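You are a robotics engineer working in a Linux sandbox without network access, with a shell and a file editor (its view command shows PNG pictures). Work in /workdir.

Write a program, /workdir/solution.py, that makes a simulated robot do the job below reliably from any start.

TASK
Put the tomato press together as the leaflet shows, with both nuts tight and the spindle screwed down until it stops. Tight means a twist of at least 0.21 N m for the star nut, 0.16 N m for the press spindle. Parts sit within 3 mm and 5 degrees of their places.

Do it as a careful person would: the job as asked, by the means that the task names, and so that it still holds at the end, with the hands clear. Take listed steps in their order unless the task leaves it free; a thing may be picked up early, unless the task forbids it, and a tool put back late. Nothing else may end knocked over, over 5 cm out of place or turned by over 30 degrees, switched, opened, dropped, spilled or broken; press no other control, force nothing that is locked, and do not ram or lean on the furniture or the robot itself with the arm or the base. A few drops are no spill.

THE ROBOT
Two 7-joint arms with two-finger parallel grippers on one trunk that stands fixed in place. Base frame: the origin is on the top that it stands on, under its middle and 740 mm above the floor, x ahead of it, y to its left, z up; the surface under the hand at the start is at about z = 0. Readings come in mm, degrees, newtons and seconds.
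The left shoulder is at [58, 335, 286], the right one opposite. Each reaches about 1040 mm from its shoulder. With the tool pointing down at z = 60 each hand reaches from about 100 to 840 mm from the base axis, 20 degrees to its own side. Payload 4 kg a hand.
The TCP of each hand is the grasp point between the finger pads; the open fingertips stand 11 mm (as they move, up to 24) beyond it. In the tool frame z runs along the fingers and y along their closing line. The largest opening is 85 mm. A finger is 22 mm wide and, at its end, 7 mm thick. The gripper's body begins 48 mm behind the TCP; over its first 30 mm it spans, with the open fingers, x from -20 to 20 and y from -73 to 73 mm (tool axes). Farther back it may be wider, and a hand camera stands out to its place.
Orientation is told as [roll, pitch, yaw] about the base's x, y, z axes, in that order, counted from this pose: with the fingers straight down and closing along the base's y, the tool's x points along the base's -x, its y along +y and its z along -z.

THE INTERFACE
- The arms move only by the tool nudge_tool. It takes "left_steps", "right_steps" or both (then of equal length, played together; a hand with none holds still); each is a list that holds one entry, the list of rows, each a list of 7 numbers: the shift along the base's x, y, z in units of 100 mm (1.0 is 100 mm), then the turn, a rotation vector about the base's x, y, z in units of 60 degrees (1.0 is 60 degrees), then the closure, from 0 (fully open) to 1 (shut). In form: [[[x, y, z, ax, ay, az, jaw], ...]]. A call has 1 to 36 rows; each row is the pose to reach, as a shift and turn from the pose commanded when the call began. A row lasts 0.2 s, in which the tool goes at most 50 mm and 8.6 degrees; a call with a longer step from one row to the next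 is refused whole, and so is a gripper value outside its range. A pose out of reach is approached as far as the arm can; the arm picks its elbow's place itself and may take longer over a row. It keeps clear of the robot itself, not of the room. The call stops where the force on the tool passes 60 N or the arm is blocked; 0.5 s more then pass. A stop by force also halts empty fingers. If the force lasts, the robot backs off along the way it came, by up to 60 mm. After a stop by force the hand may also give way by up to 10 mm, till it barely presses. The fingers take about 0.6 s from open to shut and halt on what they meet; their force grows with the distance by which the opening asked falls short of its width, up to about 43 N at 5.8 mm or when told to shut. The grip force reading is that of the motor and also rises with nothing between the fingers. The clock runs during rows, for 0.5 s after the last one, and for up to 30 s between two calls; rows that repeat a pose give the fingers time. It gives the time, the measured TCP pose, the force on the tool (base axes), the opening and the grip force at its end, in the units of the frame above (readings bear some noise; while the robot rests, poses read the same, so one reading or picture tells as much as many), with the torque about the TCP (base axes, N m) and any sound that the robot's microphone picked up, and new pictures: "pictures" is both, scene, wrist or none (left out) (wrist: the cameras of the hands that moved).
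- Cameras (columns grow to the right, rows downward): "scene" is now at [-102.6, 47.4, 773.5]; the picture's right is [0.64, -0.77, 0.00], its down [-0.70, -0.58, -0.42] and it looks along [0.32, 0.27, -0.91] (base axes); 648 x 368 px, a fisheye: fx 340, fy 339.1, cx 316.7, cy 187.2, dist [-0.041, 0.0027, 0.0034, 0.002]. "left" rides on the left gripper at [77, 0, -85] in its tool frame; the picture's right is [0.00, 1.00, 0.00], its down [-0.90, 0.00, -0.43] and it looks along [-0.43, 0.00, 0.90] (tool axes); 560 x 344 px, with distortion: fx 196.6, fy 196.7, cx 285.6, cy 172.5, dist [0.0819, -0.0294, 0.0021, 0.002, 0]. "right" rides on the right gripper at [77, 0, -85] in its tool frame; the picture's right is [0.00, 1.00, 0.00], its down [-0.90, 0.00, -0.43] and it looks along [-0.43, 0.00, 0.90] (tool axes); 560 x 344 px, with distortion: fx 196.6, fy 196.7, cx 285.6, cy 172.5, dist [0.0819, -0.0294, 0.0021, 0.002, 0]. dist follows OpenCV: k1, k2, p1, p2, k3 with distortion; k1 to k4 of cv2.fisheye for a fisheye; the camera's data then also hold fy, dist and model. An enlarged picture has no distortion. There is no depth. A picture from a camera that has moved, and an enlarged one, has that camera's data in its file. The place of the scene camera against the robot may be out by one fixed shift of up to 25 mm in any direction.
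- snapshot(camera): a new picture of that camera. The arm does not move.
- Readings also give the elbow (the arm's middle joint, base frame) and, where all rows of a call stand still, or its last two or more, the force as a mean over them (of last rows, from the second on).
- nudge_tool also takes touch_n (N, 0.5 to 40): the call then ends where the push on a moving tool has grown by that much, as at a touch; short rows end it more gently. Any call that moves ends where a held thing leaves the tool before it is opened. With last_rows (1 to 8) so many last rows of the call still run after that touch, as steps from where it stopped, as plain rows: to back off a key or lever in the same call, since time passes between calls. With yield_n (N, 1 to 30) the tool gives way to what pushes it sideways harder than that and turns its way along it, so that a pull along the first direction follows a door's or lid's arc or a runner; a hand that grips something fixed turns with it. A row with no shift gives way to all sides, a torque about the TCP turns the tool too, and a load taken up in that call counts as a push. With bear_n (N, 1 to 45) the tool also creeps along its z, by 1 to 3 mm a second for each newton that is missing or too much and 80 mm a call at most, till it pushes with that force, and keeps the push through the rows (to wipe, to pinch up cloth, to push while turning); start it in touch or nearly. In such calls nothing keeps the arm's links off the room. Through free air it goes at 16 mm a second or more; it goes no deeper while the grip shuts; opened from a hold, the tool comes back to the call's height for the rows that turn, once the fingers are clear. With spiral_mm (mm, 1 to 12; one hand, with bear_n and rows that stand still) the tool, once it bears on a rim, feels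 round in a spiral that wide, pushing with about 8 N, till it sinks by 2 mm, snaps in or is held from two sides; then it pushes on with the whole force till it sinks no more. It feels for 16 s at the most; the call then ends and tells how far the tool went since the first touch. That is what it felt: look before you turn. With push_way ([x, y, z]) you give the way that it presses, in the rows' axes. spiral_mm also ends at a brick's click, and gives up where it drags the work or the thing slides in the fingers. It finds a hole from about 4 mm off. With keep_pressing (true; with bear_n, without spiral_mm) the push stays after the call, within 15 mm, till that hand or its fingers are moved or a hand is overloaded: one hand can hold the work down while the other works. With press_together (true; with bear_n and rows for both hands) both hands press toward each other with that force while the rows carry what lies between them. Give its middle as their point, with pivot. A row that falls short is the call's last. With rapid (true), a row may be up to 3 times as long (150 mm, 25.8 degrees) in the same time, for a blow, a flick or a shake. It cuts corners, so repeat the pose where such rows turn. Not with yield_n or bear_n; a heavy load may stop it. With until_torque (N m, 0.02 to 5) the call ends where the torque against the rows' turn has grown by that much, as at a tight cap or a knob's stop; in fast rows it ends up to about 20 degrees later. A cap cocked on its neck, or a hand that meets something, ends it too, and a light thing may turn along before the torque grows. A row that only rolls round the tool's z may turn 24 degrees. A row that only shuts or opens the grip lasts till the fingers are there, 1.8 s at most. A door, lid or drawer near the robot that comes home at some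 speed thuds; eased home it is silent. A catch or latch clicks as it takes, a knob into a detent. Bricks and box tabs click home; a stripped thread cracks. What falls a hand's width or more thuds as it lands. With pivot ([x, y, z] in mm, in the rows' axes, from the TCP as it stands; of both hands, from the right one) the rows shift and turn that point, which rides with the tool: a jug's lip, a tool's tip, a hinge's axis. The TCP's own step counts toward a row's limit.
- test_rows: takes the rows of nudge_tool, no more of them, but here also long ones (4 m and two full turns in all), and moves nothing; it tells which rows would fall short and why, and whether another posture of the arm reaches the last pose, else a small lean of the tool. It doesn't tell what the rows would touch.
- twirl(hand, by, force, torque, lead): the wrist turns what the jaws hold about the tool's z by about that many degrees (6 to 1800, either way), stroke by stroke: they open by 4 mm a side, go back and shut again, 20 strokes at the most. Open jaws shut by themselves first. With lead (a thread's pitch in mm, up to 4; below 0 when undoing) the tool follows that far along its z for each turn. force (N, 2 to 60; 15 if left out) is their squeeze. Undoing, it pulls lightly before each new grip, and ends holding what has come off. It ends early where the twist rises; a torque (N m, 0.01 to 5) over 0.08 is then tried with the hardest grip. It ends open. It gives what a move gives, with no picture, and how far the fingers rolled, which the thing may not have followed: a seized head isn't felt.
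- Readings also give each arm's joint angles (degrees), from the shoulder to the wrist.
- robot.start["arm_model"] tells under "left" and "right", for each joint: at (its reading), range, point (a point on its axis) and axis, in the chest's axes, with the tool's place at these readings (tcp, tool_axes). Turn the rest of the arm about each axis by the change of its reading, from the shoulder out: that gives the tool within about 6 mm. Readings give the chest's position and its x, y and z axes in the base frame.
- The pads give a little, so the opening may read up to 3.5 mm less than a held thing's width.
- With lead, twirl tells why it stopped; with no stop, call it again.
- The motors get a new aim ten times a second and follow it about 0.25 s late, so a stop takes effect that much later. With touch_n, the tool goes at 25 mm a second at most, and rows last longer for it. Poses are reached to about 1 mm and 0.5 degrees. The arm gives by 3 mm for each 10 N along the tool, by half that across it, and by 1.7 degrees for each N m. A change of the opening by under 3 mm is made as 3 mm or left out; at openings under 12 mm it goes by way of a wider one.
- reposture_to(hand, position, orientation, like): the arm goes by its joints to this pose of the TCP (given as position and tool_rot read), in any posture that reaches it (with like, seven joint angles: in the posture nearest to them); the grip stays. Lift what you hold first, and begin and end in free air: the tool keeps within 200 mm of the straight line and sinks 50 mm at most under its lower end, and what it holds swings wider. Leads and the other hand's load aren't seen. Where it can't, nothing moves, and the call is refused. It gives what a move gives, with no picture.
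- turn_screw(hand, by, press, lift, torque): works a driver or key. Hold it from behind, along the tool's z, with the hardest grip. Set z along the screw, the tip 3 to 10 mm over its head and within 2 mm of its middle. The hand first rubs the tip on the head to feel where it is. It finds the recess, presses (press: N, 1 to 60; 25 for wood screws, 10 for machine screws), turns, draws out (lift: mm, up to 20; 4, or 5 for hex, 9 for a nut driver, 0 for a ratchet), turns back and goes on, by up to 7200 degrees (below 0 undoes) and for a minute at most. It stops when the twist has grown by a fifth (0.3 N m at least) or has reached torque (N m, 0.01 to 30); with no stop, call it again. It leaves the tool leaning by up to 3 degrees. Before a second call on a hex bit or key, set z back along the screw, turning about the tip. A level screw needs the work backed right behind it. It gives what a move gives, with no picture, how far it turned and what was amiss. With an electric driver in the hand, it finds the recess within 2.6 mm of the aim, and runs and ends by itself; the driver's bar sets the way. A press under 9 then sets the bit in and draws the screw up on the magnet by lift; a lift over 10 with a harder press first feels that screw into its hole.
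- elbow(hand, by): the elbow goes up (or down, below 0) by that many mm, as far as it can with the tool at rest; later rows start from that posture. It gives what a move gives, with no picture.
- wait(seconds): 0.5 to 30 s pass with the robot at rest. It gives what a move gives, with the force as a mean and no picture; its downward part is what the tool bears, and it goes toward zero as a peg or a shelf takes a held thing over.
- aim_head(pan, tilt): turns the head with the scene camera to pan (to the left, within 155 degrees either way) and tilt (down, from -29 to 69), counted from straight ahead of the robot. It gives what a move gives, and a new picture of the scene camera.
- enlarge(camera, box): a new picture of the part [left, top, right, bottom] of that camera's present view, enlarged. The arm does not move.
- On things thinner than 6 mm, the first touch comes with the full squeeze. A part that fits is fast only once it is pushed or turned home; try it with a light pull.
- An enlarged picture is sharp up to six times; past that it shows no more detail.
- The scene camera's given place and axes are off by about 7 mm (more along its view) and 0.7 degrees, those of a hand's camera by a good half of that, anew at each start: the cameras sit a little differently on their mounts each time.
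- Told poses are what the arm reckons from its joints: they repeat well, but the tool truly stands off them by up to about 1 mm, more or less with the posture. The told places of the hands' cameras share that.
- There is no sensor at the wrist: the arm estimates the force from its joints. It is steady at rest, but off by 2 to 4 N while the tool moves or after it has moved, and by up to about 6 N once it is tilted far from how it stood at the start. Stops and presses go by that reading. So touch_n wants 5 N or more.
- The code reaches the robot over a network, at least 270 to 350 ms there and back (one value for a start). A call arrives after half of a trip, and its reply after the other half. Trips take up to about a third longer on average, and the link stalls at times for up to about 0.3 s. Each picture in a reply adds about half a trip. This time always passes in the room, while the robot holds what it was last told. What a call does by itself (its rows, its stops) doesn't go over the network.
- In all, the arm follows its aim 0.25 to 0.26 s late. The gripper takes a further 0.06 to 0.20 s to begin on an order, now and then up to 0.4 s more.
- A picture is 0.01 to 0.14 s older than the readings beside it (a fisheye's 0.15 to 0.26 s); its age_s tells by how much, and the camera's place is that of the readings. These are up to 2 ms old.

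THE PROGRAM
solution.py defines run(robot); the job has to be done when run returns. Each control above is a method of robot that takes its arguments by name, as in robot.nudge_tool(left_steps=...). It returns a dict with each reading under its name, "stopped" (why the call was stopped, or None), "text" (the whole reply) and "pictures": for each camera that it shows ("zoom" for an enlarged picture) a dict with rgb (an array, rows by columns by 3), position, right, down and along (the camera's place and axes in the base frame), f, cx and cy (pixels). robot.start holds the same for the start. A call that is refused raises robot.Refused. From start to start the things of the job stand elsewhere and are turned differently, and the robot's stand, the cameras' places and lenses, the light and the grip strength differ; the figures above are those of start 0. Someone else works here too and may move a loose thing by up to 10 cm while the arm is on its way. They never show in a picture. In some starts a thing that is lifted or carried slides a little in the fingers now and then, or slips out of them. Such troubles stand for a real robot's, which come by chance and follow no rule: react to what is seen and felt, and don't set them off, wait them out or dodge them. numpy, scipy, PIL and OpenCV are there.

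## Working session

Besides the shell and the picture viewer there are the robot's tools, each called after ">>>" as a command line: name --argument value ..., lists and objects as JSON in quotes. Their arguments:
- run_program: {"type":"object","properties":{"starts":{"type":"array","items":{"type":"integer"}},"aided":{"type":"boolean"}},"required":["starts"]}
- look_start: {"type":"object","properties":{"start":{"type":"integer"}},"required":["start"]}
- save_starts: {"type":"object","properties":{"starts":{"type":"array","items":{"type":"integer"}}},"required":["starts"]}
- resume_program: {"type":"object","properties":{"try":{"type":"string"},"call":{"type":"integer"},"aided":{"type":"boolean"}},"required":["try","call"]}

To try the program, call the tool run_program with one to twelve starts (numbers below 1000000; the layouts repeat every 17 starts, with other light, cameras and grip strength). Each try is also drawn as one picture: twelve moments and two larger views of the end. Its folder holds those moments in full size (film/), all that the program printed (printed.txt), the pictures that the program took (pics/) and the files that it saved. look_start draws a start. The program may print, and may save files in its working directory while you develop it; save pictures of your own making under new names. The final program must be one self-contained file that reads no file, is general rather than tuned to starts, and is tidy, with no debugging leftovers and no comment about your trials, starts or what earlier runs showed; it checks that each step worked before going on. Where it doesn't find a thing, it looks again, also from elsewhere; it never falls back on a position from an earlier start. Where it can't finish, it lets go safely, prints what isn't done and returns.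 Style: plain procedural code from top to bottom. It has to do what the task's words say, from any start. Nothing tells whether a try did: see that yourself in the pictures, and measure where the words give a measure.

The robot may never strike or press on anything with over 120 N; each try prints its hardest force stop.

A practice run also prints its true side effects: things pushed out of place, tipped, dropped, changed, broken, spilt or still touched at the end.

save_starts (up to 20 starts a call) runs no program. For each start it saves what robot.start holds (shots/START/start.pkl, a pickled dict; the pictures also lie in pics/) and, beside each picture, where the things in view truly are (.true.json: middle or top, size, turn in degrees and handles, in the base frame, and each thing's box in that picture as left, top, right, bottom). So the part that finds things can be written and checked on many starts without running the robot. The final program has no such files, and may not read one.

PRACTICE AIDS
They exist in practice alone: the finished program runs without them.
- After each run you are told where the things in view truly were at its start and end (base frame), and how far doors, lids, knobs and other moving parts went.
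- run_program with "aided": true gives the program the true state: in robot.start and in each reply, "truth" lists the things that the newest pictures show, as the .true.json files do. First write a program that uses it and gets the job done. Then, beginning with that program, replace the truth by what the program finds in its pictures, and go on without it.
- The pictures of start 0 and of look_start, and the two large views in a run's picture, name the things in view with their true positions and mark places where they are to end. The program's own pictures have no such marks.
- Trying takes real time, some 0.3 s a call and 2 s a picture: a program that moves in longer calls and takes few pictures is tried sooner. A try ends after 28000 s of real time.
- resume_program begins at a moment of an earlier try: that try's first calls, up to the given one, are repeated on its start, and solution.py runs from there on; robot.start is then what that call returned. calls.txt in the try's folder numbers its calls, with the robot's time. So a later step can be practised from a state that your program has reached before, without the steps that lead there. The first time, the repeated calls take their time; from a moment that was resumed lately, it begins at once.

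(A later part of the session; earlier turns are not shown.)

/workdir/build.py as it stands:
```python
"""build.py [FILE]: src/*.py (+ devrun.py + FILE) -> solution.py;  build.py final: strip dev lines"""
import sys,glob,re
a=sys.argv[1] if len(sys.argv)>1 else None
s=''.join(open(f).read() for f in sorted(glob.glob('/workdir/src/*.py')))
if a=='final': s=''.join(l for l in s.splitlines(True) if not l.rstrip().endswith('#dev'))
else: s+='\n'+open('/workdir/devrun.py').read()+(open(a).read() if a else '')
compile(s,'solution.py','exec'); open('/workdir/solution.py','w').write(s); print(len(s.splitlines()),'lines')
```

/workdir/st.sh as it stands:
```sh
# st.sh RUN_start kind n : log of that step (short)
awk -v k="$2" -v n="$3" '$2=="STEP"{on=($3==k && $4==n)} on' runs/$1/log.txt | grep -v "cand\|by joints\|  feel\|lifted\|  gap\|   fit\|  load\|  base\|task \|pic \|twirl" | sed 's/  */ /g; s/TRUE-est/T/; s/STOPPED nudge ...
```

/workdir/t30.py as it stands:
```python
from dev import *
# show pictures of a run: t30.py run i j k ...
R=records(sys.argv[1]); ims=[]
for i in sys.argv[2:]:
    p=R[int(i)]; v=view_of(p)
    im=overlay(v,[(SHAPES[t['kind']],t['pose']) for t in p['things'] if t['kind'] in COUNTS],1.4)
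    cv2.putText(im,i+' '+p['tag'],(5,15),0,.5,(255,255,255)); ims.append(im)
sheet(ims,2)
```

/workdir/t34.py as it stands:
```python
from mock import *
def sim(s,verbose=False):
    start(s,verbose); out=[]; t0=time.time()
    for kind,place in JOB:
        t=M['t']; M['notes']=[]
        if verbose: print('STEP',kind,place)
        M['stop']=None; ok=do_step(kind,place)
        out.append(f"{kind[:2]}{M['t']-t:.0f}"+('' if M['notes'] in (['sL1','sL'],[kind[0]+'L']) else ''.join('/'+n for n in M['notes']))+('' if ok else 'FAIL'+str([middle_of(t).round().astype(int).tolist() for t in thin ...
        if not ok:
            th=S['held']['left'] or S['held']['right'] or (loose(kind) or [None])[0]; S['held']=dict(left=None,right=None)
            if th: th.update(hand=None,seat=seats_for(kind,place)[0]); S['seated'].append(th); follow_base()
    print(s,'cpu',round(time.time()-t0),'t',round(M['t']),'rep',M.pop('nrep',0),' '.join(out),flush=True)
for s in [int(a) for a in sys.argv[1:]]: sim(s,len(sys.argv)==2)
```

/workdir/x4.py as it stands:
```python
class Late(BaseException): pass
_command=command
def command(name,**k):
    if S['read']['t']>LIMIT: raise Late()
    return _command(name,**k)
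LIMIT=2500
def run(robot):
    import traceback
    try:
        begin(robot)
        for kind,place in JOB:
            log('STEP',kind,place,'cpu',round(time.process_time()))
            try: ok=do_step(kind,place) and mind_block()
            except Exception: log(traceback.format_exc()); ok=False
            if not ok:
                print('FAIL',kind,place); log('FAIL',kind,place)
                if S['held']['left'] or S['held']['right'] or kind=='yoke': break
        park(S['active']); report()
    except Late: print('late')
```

View /workdir/pics/a.png

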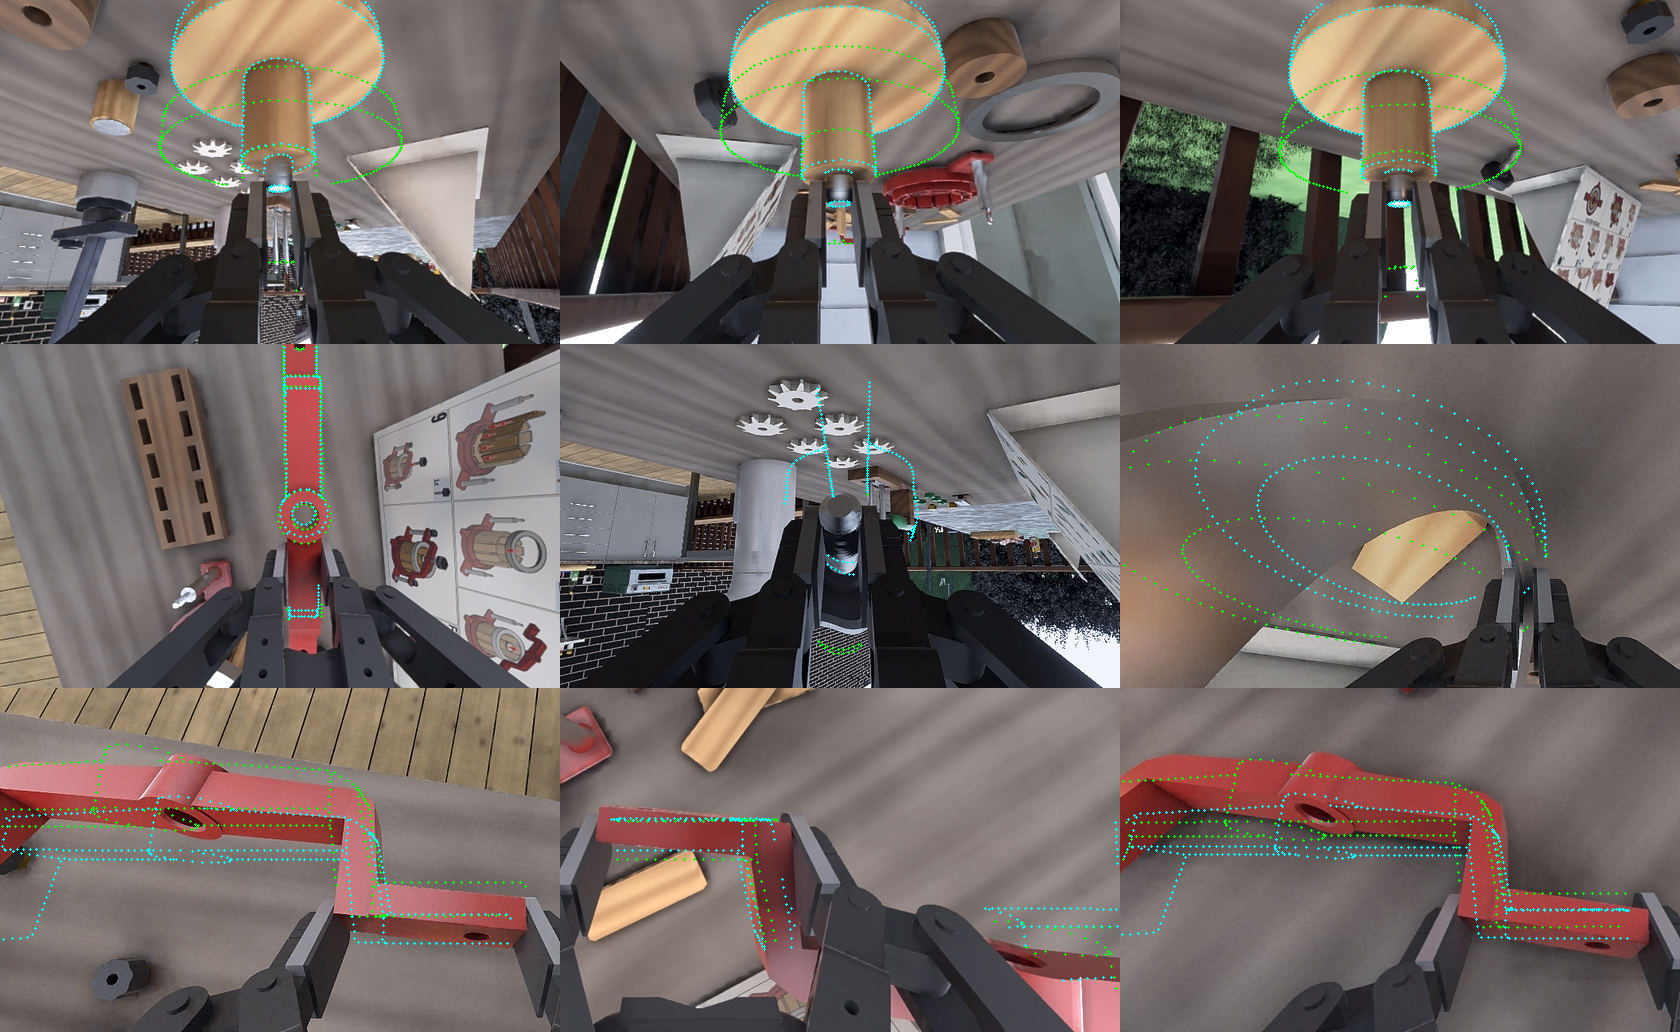

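```bash
cd /workdir && grep -n "def records" -A6 dev.py; python3 t30.py 024_start122 97 99 101 105 2>&1 | tail -2
```

```text
81:def records(run):
82-    out=[]
83-    for name in sorted(glob.glob(f'/workdir/runs/{run}/views*.pkl')):
84-        f=open(name,'rb')
85-        while True:
86-            try: out.append(pickle.load(f))
87-            except EOFError: break
```

View /workdir/pics/a.png

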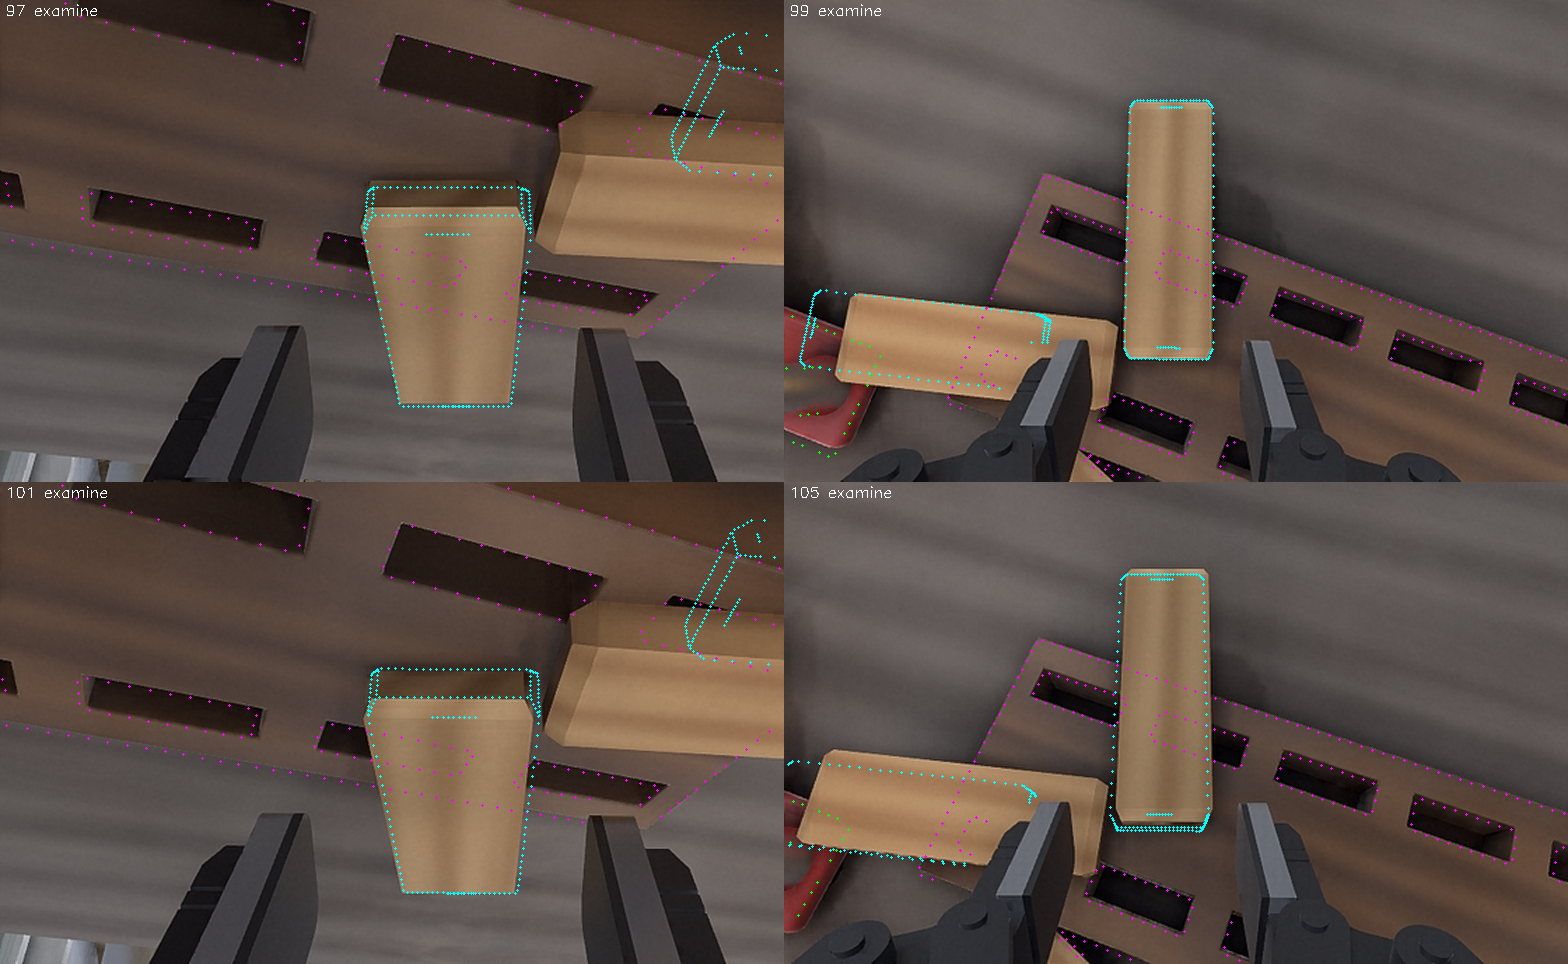

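```bash
cd /workdir && sh st.sh 024_start119 stave 9 | cut -c1-130 | head -50; echo; sh st.sh 024_start126 yoke 0 | head -30; cat /tmp/mock.txt
```

```text
902 STEP stave 9 cpu 124
908 fallen stave [ 289.5 1075.5 5. ] 90.0 0.86 0.44 
922 drag [ 290.1 1077.2 5. ] [14.1 14.1 0. ] lean 25.0 open 36 
929 dragged [13.5 16.4 0. ] [-0.7 -2. 9.8] None
944 drag [ 303.9 1085.8 5. ] [ 42.1 -101.6 0. ] lean 25.0 open 36 
954 dragged [ 42.5 -96.6 -0.5] [-0.1 2.8 9.3] None
956 gone stave [346.4 989.2 5. ] shown 0.89 own 0.75 bare 0.00
956 fallen stave [344.1 979.2 5. ] 90.0 0.87 0.40 
974 gone stave [345.5 976. 5. ] shown 1.00 own 1.00 bare 0.00
974 fallen stave [380.4 959.1 124.6] 34.5 0.72 0.32 
995 ghost stave [380.4 959.1 124.6] 4
1001 new stave score 0.44
1017 pick stave left [340.9 978.6 5. ] aim 1 lean 33.0 open 43 
1026 STOP stopped in row 5 (left hand): the held thing left the tool
1026 SOUND xes: [[1.0, 0.0, 0.0], [0.0, 1.0, 0.0], [0.0, 0.0, 1.0]] | head pan, tilt: [71.9, 45.4] | heard: th
1026 lost stave 0.0
1028 fallen stave [328. 954.1 5. ] 90.0 0.86 0.42 
1051 pick stave left [329.2 952. 5. ] aim 1 lean 33.0 open 43 
1076 fallen stave [370. 773.8 50. ] 180.0 0.68 0.26 
1087 pick stave left [369.1 774.4 50. ] aim None lean 0.0 open 21 
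1110 seat height [0.6 0.4]
1113 sits [0.5 0.1 1.1] 0.4 support 0.89 

1490 STEP yoke 0 cpu 391
1496 pick yoke left [330.6 -56.4 32. ] aim None lean 0.0 open 33.6 
1515 seat height [ 0.6 24.6]
1520 STOP stopped in row 3 (left hand): it sank and bears again, or is held from two sides
1520 spiral stopped in row 3 (left hand): it sank and bears again, or is held from two sides
1522 sits [ 0.5 -0.1 0.4] 0.6 support 0.93 
```

```bash
cd /workdir && sleep 150; cat all.sh; cat /tmp/mock.txt; pgrep -f t34.py | wc -l
```

```text
python3 $1 0 1 2 3 4 5 6 7 8 > /tmp/o1 2>&1 &  python3 $1 9 10 11 12 13 14 15 16 > /tmp/o2 2>&1; wait; cat /tmp/o1 /tmp/o2 | cut -c1-${2:-500}
2
```

```bash
cd /workdir && while pgrep -f t34.py >/dev/null; do sleep 3; done; sleep 1; cut -c1-200 /tmp/mock.txt
```

```text
0 cpu 33 t 1264 rep 28 pl51/pL1/pL bl29 st31 st54 st54 st59 st85/sL2/sL1/sL st59 st53 st53 st87/sL2/sL1/sL st104/drag/drag/drag/sL1/sL ho58/hL1/hL yo59/yL1/yL nu120 nu114 sp155
1 cpu 17 t 1259 rep 32 pl48 bl27 st30 st30 st65 st82/sL2/sL1/sL st79/sL2/sL1/sL st85/sL2/sL1/sL st94/sL2/sL1/sL st83/sL2/sL1/sL st82/sL2/sL1/sL st64 ho26 yo26 nu153/nL1/nL1/nL nu110 sp133
2 cpu 16 t 1197 rep 23 pl52 bl62/bR1/bL st33 st85/sL2/sL1/sL st55 st57 st83/sL2/sL1/sL st61 st56 st54 st58 st56 ho51/hL1/hL yo27 nu111 nu107 sp148
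3 cpu 20 t 1276 rep 27 pl71/pR1/pL bl23 st33 st56 st54 st78/sL2/sL1/sL st63 st76/sL2/sL1/sL st77/sL2/sL1/sL st54 st129/yL1/sL2/sL1/sL st82/drag/sL1/sL ho26 yo27 nu138/nL1/nL nu110 sp139
4 cpu 21 t 1391 rep 62 pl89/pR1/pL bl100/bR1/bL st33 st73 st77/sL2/sL1/sL st81/sL2/sL1/sL st65 st59 st83/sL2/sL1/sL st54 st59 st93/sL2/sL1/sL ho73/hL/hL yo26 nu116 nu108 sp161
5 cpu 14 t 1248 rep 33 pl36 bl29 st67 st63 st63 st52 st58 st100/sL2/sL1/sL st53 st92/sL2/sL1/sL st57 st104/yL1/sL2/sL1/sL ho26 yo25 nu114 nu122 sp147
6 cpu 22 t 1269 rep 32 pl47/shift[42. 18.]/pL bl50/bL1/bL st58 st61 st60 st60 st62 st58 st78/sL2/sL1/sL st87/sL2/sL1/sL st63 st79/sL2/sL1/sL ho26 yo29 nu143/nL1/nL nu112 sp158
7 cpu 23 t 1288 rep 30 pl48 bl27 st64 st82/sL2/sL1/sL st61 st61 st77/sL2/sL1/sL st55 st55 st121/yL1/sL2/sL1/sL st99/drag/sL2/sL1/sL st72/drag/sL1/sL ho55/hL1/hL yo27 nu115 nu112 sp115
8 cpu 14 t 1134 rep 29 pl28 bl30 st26 st27 st71 st68 st80/sL2/sL1/sL st58 st54 st63 st78/sL2/sL1/sL st67 ho27 yo27 nu132/nL1/nL nu116 sp142
9 cpu 15 t 1144 rep 21 pl31 bl24 st29 st64 st58 st54 st73/sL2/sL1/sL st73/sL2/sL1/sL st53 st77/sL2/sL1/sL st57 st67 ho48/hL1/hL yo34 nu110 nu112 sp139
10 cpu 16 t 1022 rep 19 pl31 bl28 st37 st27 st27 st27 st29 st55 st75/sL2/sL1/sL st53 st57 st72/drag/sL1/sL ho48/hL1/hL yo27 nu111 nu121 sp158
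11 cpu 15 t 1229 rep 28 pl34 bl28 st59 st61 st74/sL2/sL1/sL st60 st58 st56 st57 st101/sL2/sL1/sL st59 st77/drag/sL1/sL ho57/hL1/hL yo26 nu117 nu121 sp143
12 cpu 17 t 1239 rep 27 pl29 bl32 st67 st68 st56 st55 st56 st77/sL2/sL1/sL st54 st54 st122/yL1/sL2/sL1/sL st58 ho51/hL1/hL yo26 nu136/nL1/nL nu108 sp150
13 cpu 18 t 1265 rep 29 pl39 bl41 st52 st55 st80/sL2/sL1/sL st78/sL2/sL1/sL st54 st85/sL2/sL1/sL st75/sL2/sL1/sL st54 st60 st73/drag/sL1/sL ho29 yo53/yL1/yL nu123 nu129 sp144
14 cpu 17 t 1137 rep 23 pl30 bl28 st65 st55 st59 st83/sL2/sL1/sL st64 st79/sL2/sL1/sL st77/sL2/sL1/sL st78/sL2/sL1/sL st61 st80/drag/sL1/sL ho50/hL1/hL yo27 nu114 nu0/search/searchFAIL[] sp147
15 cpu 17 t 1253 rep 33 pl50 bl74/bR1/bL st67 st55 st58 st52 st86/sL2/sL1/sL st81/sL2/sL1/sL st76/sL2/sL1/sL st56 st58 st72/drag/sL1/sL ho26 yo27 nu153/nR1/nL nu109 sp111
16 cpu 17 t 1271 rep 42 pl28 bl76/bL1/bL st33 st27 st55 st56 st88/sL2/sL1/sL st69 st79/sL2/sL1/sL st83/sL2/sL1/sL st83/sL2/sL1/sL st58 ho27 yo26 nu157/nR1/nL nu121 sp165
```

```bash
cd /workdir && python3 build.py x4.py && rm -rf src_ctx13 && cp -r src src_ctx13; df -h /workdir | tail -1; du -sh runs
```

```text
2528 lines
/dev/vda        252G  7.6G   74G  10% /
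5.6G	runs
```

>>> run_program --starts '[130,131,132,133,134,135,136,137,138,139,140,141]'

```text
start 130: the program ran to its end; ended at 1813 s after 692 calls; force stops 0; side effects: none; picture: runs/025_start130/film.png
truly, at the start (base frame, mm): press base middle [266.0, 490.0, 56.0], turned -90.0 degrees; basket stave middle [0.0, 706.0, 5.0], turned -164.0 degrees; basket stave middle [421.0, 824.0, 10.0], turned -134.0 degrees; basket stave middle [438.0, 880.0, 5.0], turned 85.0 degrees; basket stave middle [391.0, 974.0, 5.0], turned -72.0 degrees; basket stave middle [422.0, 561.0, 5.0], turned 57.0 degrees; basket stave middle [313.0, 892.0, 12.0], turned 117.0 degrees; basket stave middle [410.0, 751.0, 5.0], turned 54.0 degrees; basket stave middle [207.0, 1046.0, 5.0], turned -92.0 degrees; basket stave middle [65.0, 487.0, 5.0], turned 138.0 degrees; basket stave middle [42.0, 905.0, 5.0], turned -66.0 degrees; pressing plate middle [218.0, 26.0, 34.0], turned -20.0 degrees; thrust block middle [382.0, 30.0, 23.0], turned -48.0 degrees; basket hoop middle [200.0, 226.0, 8.0], turned -84.0 degrees; press yoke middle [355.0, 770.0, 32.0], turned -90.0 degrees; star nut middle [326.0, 248.0, 11.0], turned 7.0 degrees
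truly, at the end (base frame, mm): press base middle [266.0, 490.0, 56.0], turned -90.0 degrees; basket stave middle [325.0, 454.0, 68.0], turned 54.0 degrees; basket stave middle [326.0, 526.0, 68.0], turned 126.0 degrees; basket stave middle [215.0, 490.0, 68.0], turned -90.0 degrees; basket stave middle [227.0, 454.0, 68.0], turned -54.0 degrees; basket stave middle [337.0, 490.0, 68.0], turned 90.0 degrees; basket stave middle [258.0, 548.0, 68.0], turned 18.0 degrees; basket stave middle [295.0, 548.0, 68.0], turned -18.0 degrees; basket stave middle [257.0, 432.0, 68.0], turned 162.0 degrees; basket stave middle [295.0, 432.0, 68.0], turned 18.0 degrees; basket stave middle [227.0, 526.0, 68.0], turned -126.0 degrees; pressing plate middle [276.0, 490.0, 52.0], turned 85.0 degrees; thrust block middle [276.0, 490.0, 98.0], turned 27.0 degrees; basket hoop middle [276.0, 490.0, 112.0], turned -83.0 degrees; press yoke middle [276.0, 491.0, 120.0], turned -90.0 degrees; star nut middle [276.0, 355.0, 111.0], turned 3.0 degrees

start 131: the program ran to its end; ended at 1898 s after 743 calls; force stops 0; side effects: none; picture: runs/025_start131/film.png
truly, at the start (base frame, mm): press base middle [266.0, 590.0, 56.0], turned -90.0 degrees; basket stave middle [396.0, 845.0, 5.0], turned 18.0 degrees; basket stave middle [77.0, 875.0, 5.0], turned 70.0 degrees; basket stave middle [252.0, 1087.0, 5.0], turned -80.0 degrees; basket stave middle [102.0, 657.0, 5.0], turned -68.0 degrees; basket stave middle [361.0, 1004.0, 17.0], turned -90.0 degrees; basket stave middle [139.0, 998.0, 5.0], turned -174.0 degrees; basket stave middle [307.0, 827.0, 5.0], turned -1.0 degrees; basket stave middle [60.0, 764.0, 5.0], turned 110.0 degrees; basket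 stave middle [576.0, 794.0, 5.0], turned -105.0 degrees; basket stave middle [100.0, 814.0, 5.0], turned -94.0 degrees; pressing plate middle [202.0, 92.0, 34.0], turned 91.0 degrees; thrust block middle [356.0, 162.0, 23.0], turned -51.0 degrees; basket hoop middle [224.0, 330.0, 8.0], turned -92.0 degrees; press yoke middle [355.0, 870.0, 32.0], turned -90.0 degrees; star nut middle [52.0, 445.0, 11.0], turned 84.0 degrees
truly, at the end (base frame, mm): press base middle [266.0, 590.0, 56.0], turned -90.0 degrees; basket stave middle [295.0, 648.0, 68.0], turned -18.0 degrees; basket stave middle [326.0, 625.0, 68.0], turned -54.0 degrees; basket stave middle [257.0, 532.0, 68.0], turned 162.0 degrees; basket stave middle [325.0, 554.0, 68.0], turned 54.0 degrees; basket stave middle [257.0, 648.0, 68.0], turned -162.0 degrees; basket stave middle [227.0, 625.0, 68.0], turned 54.0 degrees; basket stave middle [227.0, 554.0, 68.0], turned 126.0 degrees; basket stave middle [295.0, 532.0, 68.0], turned 18.0 degrees; basket stave middle [215.0, 590.0, 68.0], turned -90.0 degrees; basket stave middle [337.0, 589.0, 68.0], turned 90.0 degrees; pressing plate middle [276.0, 589.0, 52.0], turned -164.0 degrees; thrust block middle [275.0, 589.0, 98.0], turned 24.0 degrees; basket hoop middle [276.0, 589.0, 112.0], turned -91.0 degrees; press yoke middle [277.0, 590.0, 120.0], turned -90.0 degrees; star nut middle [276.0, 725.0, 111.0], turned 8.0 degrees

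start 132: the program ran to its end; ended at 1788 s after 744 calls; force stops 0; side effects: none; picture: runs/025_start132/film.png
truly, at the start (base frame, mm): press base middle [100.0, 606.0, 56.0], turned 175.0 degrees; basket stave middle [203.0, 1143.0, 5.0], turned 131.0 degrees; basket stave middle [98.0, 898.0, 11.0], turned 94.0 degrees; basket stave middle [142.0, 767.0, 5.0], turned -39.0 degrees; basket stave middle [247.0, 735.0, 5.0], turned -95.0 degrees; basket stave middle [371.0, 765.0, 5.0], turned -32.0 degrees; basket stave middle [53.0, 858.0, 5.0], turned -167.0 degrees; basket stave middle [449.0, 816.0, 5.0], turned -176.0 degrees; basket stave middle [303.0, 858.0, 5.0], turned 7.0 degrees; basket stave middle [113.0, 965.0, 5.0], turned 96.0 degrees; basket stave middle [353.0, 835.0, 5.0], turned 156.0 degrees; pressing plate middle [192.0, 154.0, 34.0], turned -75.0 degrees; thrust block middle [435.0, 92.0, 23.0], turned -169.0 degrees; basket hoop middle [373.0, 498.0, 8.0], turned 173.0 degrees; press yoke middle [439.0, 1012.0, 32.0], turned -42.0 degrees; star nut middle [305.0, 290.0, 11.0], turned -99.0 degrees
truly, at the end (base frame, mm): press base middle [100.0, 606.0, 56.0], turned 175.0 degrees; basket stave middle [43.0, 620.0, 68.0], turned 67.0 degrees; basket stave middle [94.0, 535.0, 68.0], turned -5.0 degrees; basket stave middle [40.0, 582.0, 68.0], turned -77.0 degrees; basket stave middle [59.0, 549.0, 68.0], turned -41.0 degrees; basket stave middle [155.0, 572.0, 68.0], turned 67.0 degrees; basket stave middle [131.0, 544.0, 68.0], turned 31.0 degrees; basket stave middle [105.0, 656.0, 68.0], turned 175.0 degrees; basket stave middle [159.0, 610.0, 68.0], turned 103.0 degrees; basket stave middle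 [68.0, 648.0, 68.0], turned 32.0 degrees; basket stave middle [139.0, 642.0, 68.0], turned -41.0 degrees; pressing plate middle [100.0, 596.0, 52.0], turned 28.0 degrees; thrust block middle [99.0, 595.0, 98.0], turned -54.0 degrees; basket hoop middle [98.0, 595.0, 112.0], turned -115.0 degrees; press yoke middle [100.0, 596.0, 120.0], turned -5.0 degrees; star nut middle [234.0, 584.0, 111.0], turned -65.0 degrees

start 133: the program ran to its end; ended at 2067 s after 751 calls; force stops 0; side effects: none; picture: runs/025_start133/film.png
truly, at the start (base frame, mm): press base middle [266.0, 590.0, 56.0], turned -90.0 degrees; basket stave middle [236.0, 786.0, 31.0], turned 9.0 degrees; basket stave middle [270.0, 1133.0, 5.0], turned 42.0 degrees; basket stave middle [409.0, 744.0, 5.0], turned -135.0 degrees; basket stave middle [412.0, 664.0, 5.0], turned -103.0 degrees; basket stave middle [399.0, 899.0, 5.0], turned -10.0 degrees; basket stave middle [73.0, 970.0, 5.0], turned 10.0 degrees; basket stave middle [134.0, 1030.0, 5.0], turned -15.0 degrees; basket stave middle [112.0, 653.0, 5.0], turned 110.0 degrees; basket stave middle [106.0, 465.0, 5.0], turned -152.0 degrees; basket stave middle [152.0, 853.0, 5.0], turned -2.0 degrees; pressing plate middle [146.0, 176.0, 34.0], turned 171.0 degrees; thrust block middle [356.0, 158.0, 23.0], turned -59.0 degrees; basket hoop middle [240.0, 330.0, 8.0], turned -90.0 degrees; press yoke middle [326.0, 909.0, 32.0], turned -91.0 degrees; star nut middle [425.0, 444.0, 11.0], turned -40.0 degrees
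truly, at the end (base frame, mm): press base middle [266.0, 590.0, 56.0], turned -90.0 degrees; basket stave middle [325.0, 554.0, 68.0], turned -126.0 degrees; basket stave middle [226.0, 554.0, 68.0], turned 126.0 degrees; basket stave middle [295.0, 648.0, 68.0], turned 162.0 degrees; basket stave middle [326.0, 625.0, 68.0], turned -54.0 degrees; basket stave middle [226.0, 626.0, 68.0], turned -126.0 degrees; basket stave middle [257.0, 648.0, 68.0], turned -162.0 degrees; basket stave middle [215.0, 590.0, 68.0], turned 90.0 degrees; basket stave middle [337.0, 590.0, 68.0], turned 90.0 degrees; basket stave middle [295.0, 531.0, 68.0], turned -162.0 degrees; basket stave middle [257.0, 532.0, 68.0], turned 162.0 degrees; pressing plate middle [275.0, 589.0, 52.0], turned -84.0 degrees; thrust block middle [275.0, 590.0, 98.0], turned 15.0 degrees; basket hoop middle [276.0, 591.0, 112.0], turned -105.0 degrees; press yoke middle [276.0, 589.0, 120.0], turned 90.0 degrees; star nut middle [276.0, 725.0, 111.0], turned 137.0 degrees

start 134: the program ran to its end; ended at 2013 s after 735 calls; force stops 0; side effects: none; picture: runs/025_start134/film.png
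truly, at the start (base frame, mm): press base middle [322.0, 300.0, 56.0], turned -135.0 degrees; basket stave middle [724.0, 640.0, 5.0], turned -121.0 degrees; basket stave middle [552.0, 375.0, 5.0], turned -83.0 degrees; basket stave middle [524.0, 289.0, 5.0], turned 153.0 degrees; basket stave middle [349.0, 551.0, 5.0], turned -95.0 degrees; basket stave middle [227.0, 514.0, 5.0], turned 50.0 degrees; basket stave middle [458.0, 694.0, 5.0], turned -49.0 degrees; basket stave middle [538.0, 425.0, 5.0], turned -71.0 degrees; basket stave middle [582.0, 716.0, 5.0], turned -113.0 degrees; basket stave middle [447.0, 601.0, 5.0], turned -53.0 degrees; basket stave middle [403.0, 149.0, 5.0], turned -40.0 degrees; pressing plate middle [-65.0, 180.0, 34.0], turned -148.0 degrees; thrust block middle [43.0, -104.0, 23.0], turned -104.0 degrees; basket hoop middle [113.0, 139.0, 8.0], turned -136.0 degrees; press yoke middle [722.0, 436.0, 32.0], turned 115.0 degrees; star nut middle [77.0, -45.0, 11.0], turned -92.0 degrees
truly, at the end (base frame, mm): press base middle [322.0, 300.0, 56.0], turned -135.0 degrees; basket stave middle [269.0, 302.0, 68.0], turned 81.0 degrees; basket stave middle [357.0, 347.0, 68.0], turned 153.0 degrees; basket stave middle [390.0, 283.0, 68.0], turned 81.0 degrees; basket stave middle [339.0, 233.0, 68.0], turned -171.0 degrees; basket stave middle [302.0, 239.0, 68.0], turned -27.0 degrees; basket stave middle [320.0, 353.0, 68.0], turned 9.0 degrees; basket stave middle [383.0, 320.0, 68.0], turned 117.0 degrees; basket stave middle [286.0, 336.0, 68.0], turned -135.0 degrees; basket stave middle [275.0, 265.0, 68.0], turned -63.0 degrees; basket stave middle [373.0, 249.0, 68.0], turned 45.0 degrees; pressing plate middle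 [329.0, 293.0, 52.0], turned -28.0 degrees; thrust block middle [328.0, 293.0, 98.0], turned 30.0 degrees; basket hoop middle [328.0, 291.0, 112.0], turned -121.0 degrees; press yoke middle [329.0, 292.0, 120.0], turned 45.0 degrees; star nut middle [234.0, 197.0, 111.0], turned -44.0 degrees

start 135: the program ran to its end; ended at 1885 s after 724 calls; force stops 0; side effects: none; picture: runs/025_start135/film.png
truly, at the start (base frame, mm): press base middle [393.0, 300.0, 56.0], turned -135.0 degrees; basket stave middle [566.0, 438.0, 50.0], turned 113.0 degrees; basket stave middle [653.0, 726.0, 5.0], turned 29.0 degrees; basket stave middle [536.0, 672.0, 5.0], turned -41.0 degrees; basket stave middle [473.0, 579.0, 50.0], turned 59.0 degrees; basket stave middle [518.0, 205.0, 5.0], turned -104.0 degrees; basket stave middle [651.0, 347.0, 10.0], turned -155.0 degrees; basket stave middle [701.0, 404.0, 5.0], turned -103.0 degrees; basket stave middle [317.0, 499.0, 5.0], turned -92.0 degrees; basket stave middle [607.0, 310.0, 5.0], turned -15.0 degrees; basket stave middle [421.0, 515.0, 5.0], turned 36.0 degrees; pressing plate middle [172.0, -151.0, 34.0], turned -175.0 degrees; thrust block middle [28.0, 242.0, 23.0], turned -5.0 degrees; basket hoop middle [188.0, 158.0, 8.0], turned -137.0 degrees; press yoke middle [654.0, 435.0, 32.0], turned -135.0 degrees; star nut middle [345.0, -71.0, 11.0], turned 107.0 degrees
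truly, at the end (base frame, mm): press base middle [393.0, 300.0, 56.0], turned -135.0 degrees; basket stave middle [409.0, 232.0, 68.0], turned -171.0 degrees; basket stave middle [345.0, 265.0, 68.0], turned -63.0 degrees; basket stave middle [390.0, 353.0, 68.0], turned -171.0 degrees; basket stave middle [372.0, 239.0, 68.0], turned -27.0 degrees; basket stave middle [454.0, 321.0, 68.0], turned -63.0 degrees; basket stave middle [357.0, 336.0, 68.0], turned -135.0 degrees; basket stave middle [340.0, 302.0, 68.0], turned -99.0 degrees; basket stave middle [443.0, 250.0, 68.0], turned -135.0 degrees; basket stave middle [427.0, 347.0, 68.0], turned -27.0 degrees; basket stave middle [460.0, 283.0, 68.0], turned 81.0 degrees; pressing plate middle [400.0, 293.0, 52.0], turned -99.0 degrees; thrust block middle [399.0, 293.0, 98.0], turned 84.0 degrees; basket hoop middle [400.0, 293.0, 112.0], turned 165.0 degrees; press yoke middle [401.0, 294.0, 120.0], turned -135.0 degrees; star nut middle [496.0, 388.0, 111.0], turned 133.0 degrees

start 136: the program ran to its end; ended at 1670 s after 675 calls; force stops 0; side effects: none; picture: runs/025_start136/film.png
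truly, at the start (base frame, mm): press base middle [209.0, 643.0, 56.0], turned -95.0 degrees; basket stave middle [393.0, 845.0, 5.0], turned 146.0 degrees; basket stave middle [291.0, 1078.0, 5.0], turned 65.0 degrees; basket stave middle [384.0, 699.0, 50.0], turned 117.0 degrees; basket stave middle [35.0, 890.0, 5.0], turned -133.0 degrees; basket stave middle [10.0, 999.0, 5.0], turned 133.0 degrees; basket stave middle [352.0, 1081.0, 11.0], turned 0.0 degrees; basket stave middle [390.0, 1029.0, 5.0], turned 7.0 degrees; basket stave middle [315.0, 952.0, 10.0], turned -141.0 degrees; basket stave middle [434.0, 787.0, 5.0], turned 21.0 degrees; basket stave middle [357.0, 960.0, 5.0], turned -132.0 degrees; pressing plate middle [67.0, 215.0, 34.0], turned 88.0 degrees; thrust block middle [234.0, 164.0, 23.0], turned 86.0 degrees; basket hoop middle [230.0, 361.0, 8.0], turned -96.0 degrees; press yoke middle [197.0, 1166.0, 32.0], turned 6.0 degrees; star nut middle [368.0, 607.0, 11.0], turned 131.0 degrees
truly, at the end (base frame, mm): press base middle [209.0, 643.0, 56.0], turned -95.0 degrees; basket stave middle [243.0, 698.0, 68.0], turned -23.0 degrees; basket stave middle [195.0, 585.0, 68.0], turned -23.0 degrees; basket stave middle [233.0, 582.0, 68.0], turned -167.0 degrees; basket stave middle [280.0, 636.0, 68.0], turned -95.0 degrees; basket stave middle [206.0, 701.0, 68.0], turned 13.0 degrees; basket stave middle [167.0, 610.0, 68.0], turned 121.0 degrees; basket stave middle [158.0, 647.0, 68.0], turned 85.0 degrees; basket stave middle [265.0, 601.0, 68.0], turned -131.0 degrees; basket stave middle [271.0, 673.0, 68.0], turned 121.0 degrees; basket stave middle [173.0, 682.0, 68.0], turned -131.0 degrees; pressing plate middle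 [219.0, 641.0, 52.0], turned -82.0 degrees; thrust block middle [218.0, 641.0, 98.0], turned -173.0 degrees; basket hoop middle [219.0, 642.0, 112.0], turned -112.0 degrees; press yoke middle [219.0, 641.0, 120.0], turned 85.0 degrees; star nut middle [231.0, 776.0, 111.0], turned -131.0 degrees

start 137: the program ran to its end; ended at 1917 s after 710 calls; force stops 0; side effects: none; picture: runs/025_start137/film.png
truly, at the start (base frame, mm): press base middle [393.0, 300.0, 56.0], turned -135.0 degrees; basket stave middle [479.0, 619.0, 5.0], turned 123.0 degrees; basket stave middle [702.0, 701.0, 5.0], turned -124.0 degrees; basket stave middle [573.0, 428.0, 50.0], turned -70.0 degrees; basket stave middle [766.0, 370.0, 5.0], turned -11.0 degrees; basket stave middle [675.0, 524.0, 50.0], turned -98.0 degrees; basket stave middle [706.0, 415.0, 5.0], turned -94.0 degrees; basket stave middle [746.0, 450.0, 5.0], turned 89.0 degrees; basket stave middle [522.0, 233.0, 5.0], turned 127.0 degrees; basket stave middle [346.0, 504.0, 5.0], turned 23.0 degrees; basket stave middle [716.0, 390.0, 14.0], turned 168.0 degrees; pressing plate middle [-77.0, 125.0, 34.0], turned -62.0 degrees; thrust block middle [192.0, -138.0, 23.0], turned 167.0 degrees; basket hoop middle [187.0, 147.0, 8.0], turned -137.0 degrees; press yoke middle [654.0, 435.0, 32.0], turned -135.0 degrees; star nut middle [100.0, -8.0, 11.0], turned 48.0 degrees
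truly, at the end (base frame, mm): press base middle [393.0, 300.0, 56.0], turned -135.0 degrees; basket stave middle [454.0, 321.0, 68.0], turned 117.0 degrees; basket stave middle [391.0, 353.0, 68.0], turned -171.0 degrees; basket stave middle [372.0, 239.0, 68.0], turned -27.0 degrees; basket stave middle [357.0, 336.0, 68.0], turned 45.0 degrees; basket stave middle [409.0, 233.0, 68.0], turned -171.0 degrees; basket stave middle [346.0, 265.0, 68.0], turned 117.0 degrees; basket stave middle [340.0, 302.0, 68.0], turned 81.0 degrees; basket stave middle [460.0, 283.0, 68.0], turned 81.0 degrees; basket stave middle [443.0, 249.0, 68.0], turned 45.0 degrees; basket stave middle [428.0, 347.0, 68.0], turned 153.0 degrees; pressing plate middle [400.0, 293.0, 52.0], turned 58.0 degrees; thrust block middle [400.0, 293.0, 98.0], turned -116.0 degrees; basket hoop middle [399.0, 293.0, 112.0], turned -136.0 degrees; press yoke middle [400.0, 294.0, 120.0], turned -135.0 degrees; star nut middle [496.0, 388.0, 111.0], turned 171.0 degrees

start 138: the program ran to its end; ended at 1726 s after 675 calls; force stops 0; side effects: none; picture: runs/025_start138/film.png
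truly, at the start (base frame, mm): press base middle [322.0, 300.0, 56.0], turned -135.0 degrees; basket stave middle [614.0, 721.0, 5.0], turned -178.0 degrees; basket stave middle [304.0, 619.0, 5.0], turned -92.0 degrees; basket stave middle [370.0, 559.0, 5.0], turned -69.0 degrees; basket stave middle [340.0, 707.0, 50.0], turned -98.0 degrees; basket stave middle [720.0, 313.0, 5.0], turned -140.0 degrees; basket stave middle [685.0, 605.0, 5.0], turned -168.0 degrees; basket stave middle [501.0, 447.0, 21.0], turned -123.0 degrees; basket stave middle [598.0, 362.0, 5.0], turned 56.0 degrees; basket stave middle [437.0, 770.0, 5.0], turned 86.0 degrees; basket stave middle [774.0, 434.0, 5.0], turned 126.0 degrees; pressing plate middle [-133.0, 194.0, 34.0], turned 53.0 degrees; thrust block middle [48.0, -111.0, 23.0], turned -86.0 degrees; basket hoop middle [100.0, 167.0, 8.0], turned -144.0 degrees; press yoke middle [583.0, 435.0, 32.0], turned -135.0 degrees; star nut middle [480.0, 193.0, 11.0], turned -38.0 degrees
truly, at the end (base frame, mm): press base middle [322.0, 300.0, 56.0], turned -135.0 degrees; basket stave middle [286.0, 336.0, 68.0], turned -135.0 degrees; basket stave middle [339.0, 232.0, 68.0], turned -171.0 degrees; basket stave middle [372.0, 249.0, 68.0], turned 45.0 degrees; basket stave middle [302.0, 238.0, 68.0], turned 153.0 degrees; basket stave middle [320.0, 353.0, 68.0], turned -171.0 degrees; basket stave middle [269.0, 302.0, 68.0], turned 81.0 degrees; basket stave middle [389.0, 283.0, 68.0], turned -99.0 degrees; basket stave middle [384.0, 320.0, 68.0], turned -63.0 degrees; basket stave middle [357.0, 347.0, 68.0], turned -27.0 degrees; basket stave middle [275.0, 265.0, 68.0], turned 117.0 degrees; pressing plate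 middle [330.0, 292.0, 52.0], turned 178.0 degrees; thrust block middle [330.0, 293.0, 98.0], turned -71.0 degrees; basket hoop middle [329.0, 294.0, 112.0], turned -51.0 degrees; press yoke middle [330.0, 293.0, 120.0], turned -135.0 degrees; star nut middle [425.0, 388.0, 111.0], turned -58.0 degrees

start 139: the program ran to its end; ended at 1816 s after 715 calls; force stops 0; side effects: none; picture: runs/025_start139/film.png
truly, at the start (base frame, mm): press base middle [393.0, 229.0, 56.0], turned -135.0 degrees; basket stave middle [709.0, 642.0, 5.0], turned 32.0 degrees; basket stave middle [580.0, 199.0, 5.0], turned -57.0 degrees; basket stave middle [513.0, 387.0, 31.0], turned 149.0 degrees; basket stave middle [417.0, 697.0, 5.0], turned -44.0 degrees; basket stave middle [566.0, 610.0, 5.0], turned 111.0 degrees; basket stave middle [726.0, 264.0, 5.0], turned -152.0 degrees; basket stave middle [352.0, 494.0, 5.0], turned 165.0 degrees; basket stave middle [414.0, 568.0, 50.0], turned 70.0 degrees; basket stave middle [604.0, 400.0, 5.0], turned -66.0 degrees; basket stave middle [800.0, 574.0, 5.0], turned 150.0 degrees; pressing plate middle [65.0, -150.0, 34.0], turned -37.0 degrees; thrust block middle [390.0, 30.0, 23.0], turned 33.0 degrees; basket hoop middle [186.0, 73.0, 8.0], turned -134.0 degrees; press yoke middle [654.0, 364.0, 32.0], turned -135.0 degrees; star nut middle [477.0, 104.0, 11.0], turned -161.0 degrees
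truly, at the end (base frame, mm): press base middle [393.0, 229.0, 56.0], turned -135.0 degrees; basket stave middle [346.0, 195.0, 68.0], turned -63.0 degrees; basket stave middle [460.0, 212.0, 68.0], turned -99.0 degrees; basket stave middle [454.0, 250.0, 68.0], turned 117.0 degrees; basket stave middle [443.0, 179.0, 68.0], turned -135.0 degrees; basket stave middle [428.0, 276.0, 68.0], turned -27.0 degrees; basket stave middle [391.0, 282.0, 68.0], turned -171.0 degrees; basket stave middle [409.0, 162.0, 68.0], turned -171.0 degrees; basket stave middle [372.0, 168.0, 68.0], turned -27.0 degrees; basket stave middle [340.0, 232.0, 68.0], turned -99.0 degrees; basket stave middle [357.0, 265.0, 68.0], turned -135.0 degrees; pressing plate middle [400.0, 222.0, 52.0], turned -7.0 degrees; thrust block middle [400.0, 222.0, 98.0], turned 64.0 degrees; basket hoop middle [400.0, 223.0, 112.0], turned -120.0 degrees; press yoke middle [400.0, 221.0, 120.0], turned -135.0 degrees; star nut middle [496.0, 317.0, 111.0], turned -93.0 degrees

start 140: the program ran to its end; ended at 1959 s after 757 calls; force stops 0; side effects: none; picture: runs/025_start140/film.png
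truly, at the start (base frame, mm): press base middle [252.0, 229.0, 56.0], turned -135.0 degrees; basket stave middle [225.0, 513.0, 50.0], turned 77.0 degrees; basket stave middle [342.0, 566.0, 5.0], turned 161.0 degrees; basket stave middle [234.0, 395.0, 5.0], turned -112.0 degrees; basket stave middle [419.0, 399.0, 30.0], turned -141.0 degrees; basket stave middle [318.0, 481.0, 5.0], turned 123.0 degrees; basket stave middle [50.0, 437.0, 5.0], turned 84.0 degrees; basket stave middle [604.0, 236.0, 5.0], turned -166.0 degrees; basket stave middle [532.0, 645.0, 5.0], turned 108.0 degrees; basket stave middle [571.0, 487.0, 5.0], turned 128.0 degrees; basket stave middle [430.0, 328.0, 5.0], turned 137.0 degrees; pressing plate middle [-125.0, -80.0, 34.0], turned 106.0 degrees; thrust block middle [49.0, -231.0, 23.0], turned -66.0 degrees; basket hoop middle [-96.0, 142.0, 8.0], turned -48.0 degrees; press yoke middle [544.0, 331.0, 32.0], turned -148.0 degrees; star nut middle [421.0, 136.0, 11.0], turned -122.0 degrees
truly, at the end (base frame, mm): press base middle [252.0, 229.0, 56.0], turned -135.0 degrees; basket stave middle [231.0, 168.0, 68.0], turned -27.0 degrees; basket stave middle [319.0, 213.0, 68.0], turned 81.0 degrees; basket stave middle [286.0, 276.0, 68.0], turned 153.0 degrees; basket stave middle [302.0, 179.0, 68.0], turned -135.0 degrees; basket stave middle [249.0, 283.0, 68.0], turned -171.0 degrees; basket stave middle [268.0, 162.0, 68.0], turned 9.0 degrees; basket stave middle [198.0, 232.0, 68.0], turned 81.0 degrees; basket stave middle [204.0, 195.0, 68.0], turned -63.0 degrees; basket stave middle [216.0, 265.0, 68.0], turned -135.0 degrees; basket stave middle [313.0, 250.0, 68.0], turned 117.0 degrees; pressing plate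 middle [258.0, 223.0, 52.0], turned 1.0 degrees; thrust block middle [259.0, 222.0, 98.0], turned -50.0 degrees; basket hoop middle [258.0, 222.0, 112.0], turned 89.0 degrees; press yoke middle [259.0, 222.0, 120.0], turned -135.0 degrees; star nut middle [354.0, 317.0, 111.0], turned -139.0 degrees

start 141: the program ran to its end; ended at 1822 s after 740 calls; force stops 0; side effects: none; picture: runs/025_start141/film.png
truly, at the start (base frame, mm): press base middle [266.0, 540.0, 56.0], turned -90.0 degrees; basket stave middle [300.0, 782.0, 5.0], turned -152.0 degrees; basket stave middle [349.0, 1041.0, 5.0], turned 174.0 degrees; basket stave middle [81.0, 638.0, 5.0], turned 91.0 degrees; basket stave middle [431.0, 761.0, 5.0], turned 90.0 degrees; basket stave middle [84.0, 496.0, 5.0], turned -124.0 degrees; basket stave middle [40.0, 806.0, 5.0], turned 5.0 degrees; basket stave middle [76.0, 978.0, 5.0], turned -150.0 degrees; basket stave middle [517.0, 853.0, 5.0], turned 43.0 degrees; basket stave middle [421.0, 609.0, 5.0], turned 152.0 degrees; basket stave middle [423.0, 504.0, 5.0], turned 6.0 degrees; pressing plate middle [169.0, 80.0, 34.0], turned -170.0 degrees; thrust block middle [519.0, 206.0, 23.0], turned -10.0 degrees; basket hoop middle [240.0, 280.0, 8.0], turned -90.0 degrees; press yoke middle [355.0, 820.0, 32.0], turned -90.0 degrees; star nut middle [360.0, 76.0, 11.0], turned 136.0 degrees
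truly, at the end (base frame, mm): press base middle [266.0, 540.0, 56.0], turned -90.0 degrees; basket stave middle [257.0, 482.0, 68.0], turned 162.0 degrees; basket stave middle [227.0, 504.0, 68.0], turned 126.0 degrees; basket stave middle [325.0, 504.0, 68.0], turned 54.0 degrees; basket stave middle [257.0, 598.0, 68.0], turned 18.0 degrees; basket stave middle [295.0, 482.0, 68.0], turned -162.0 degrees; basket stave middle [295.0, 598.0, 68.0], turned 161.0 degrees; basket stave middle [227.0, 576.0, 68.0], turned -127.0 degrees; basket stave middle [215.0, 540.0, 68.0], turned 90.0 degrees; basket stave middle [325.0, 576.0, 68.0], turned 126.0 degrees; basket stave middle [337.0, 540.0, 68.0], turned 89.0 degrees; pressing plate middle [276.0, 539.0, 52.0], turned -66.0 degrees; thrust block middle [276.0, 540.0, 98.0], turned 50.0 degrees; basket hoop middle [275.0, 541.0, 112.0], turned -75.0 degrees; press yoke middle [276.0, 541.0, 120.0], turned -90.0 degrees; star nut middle [276.0, 675.0, 111.0], turned 1.0 degrees
```

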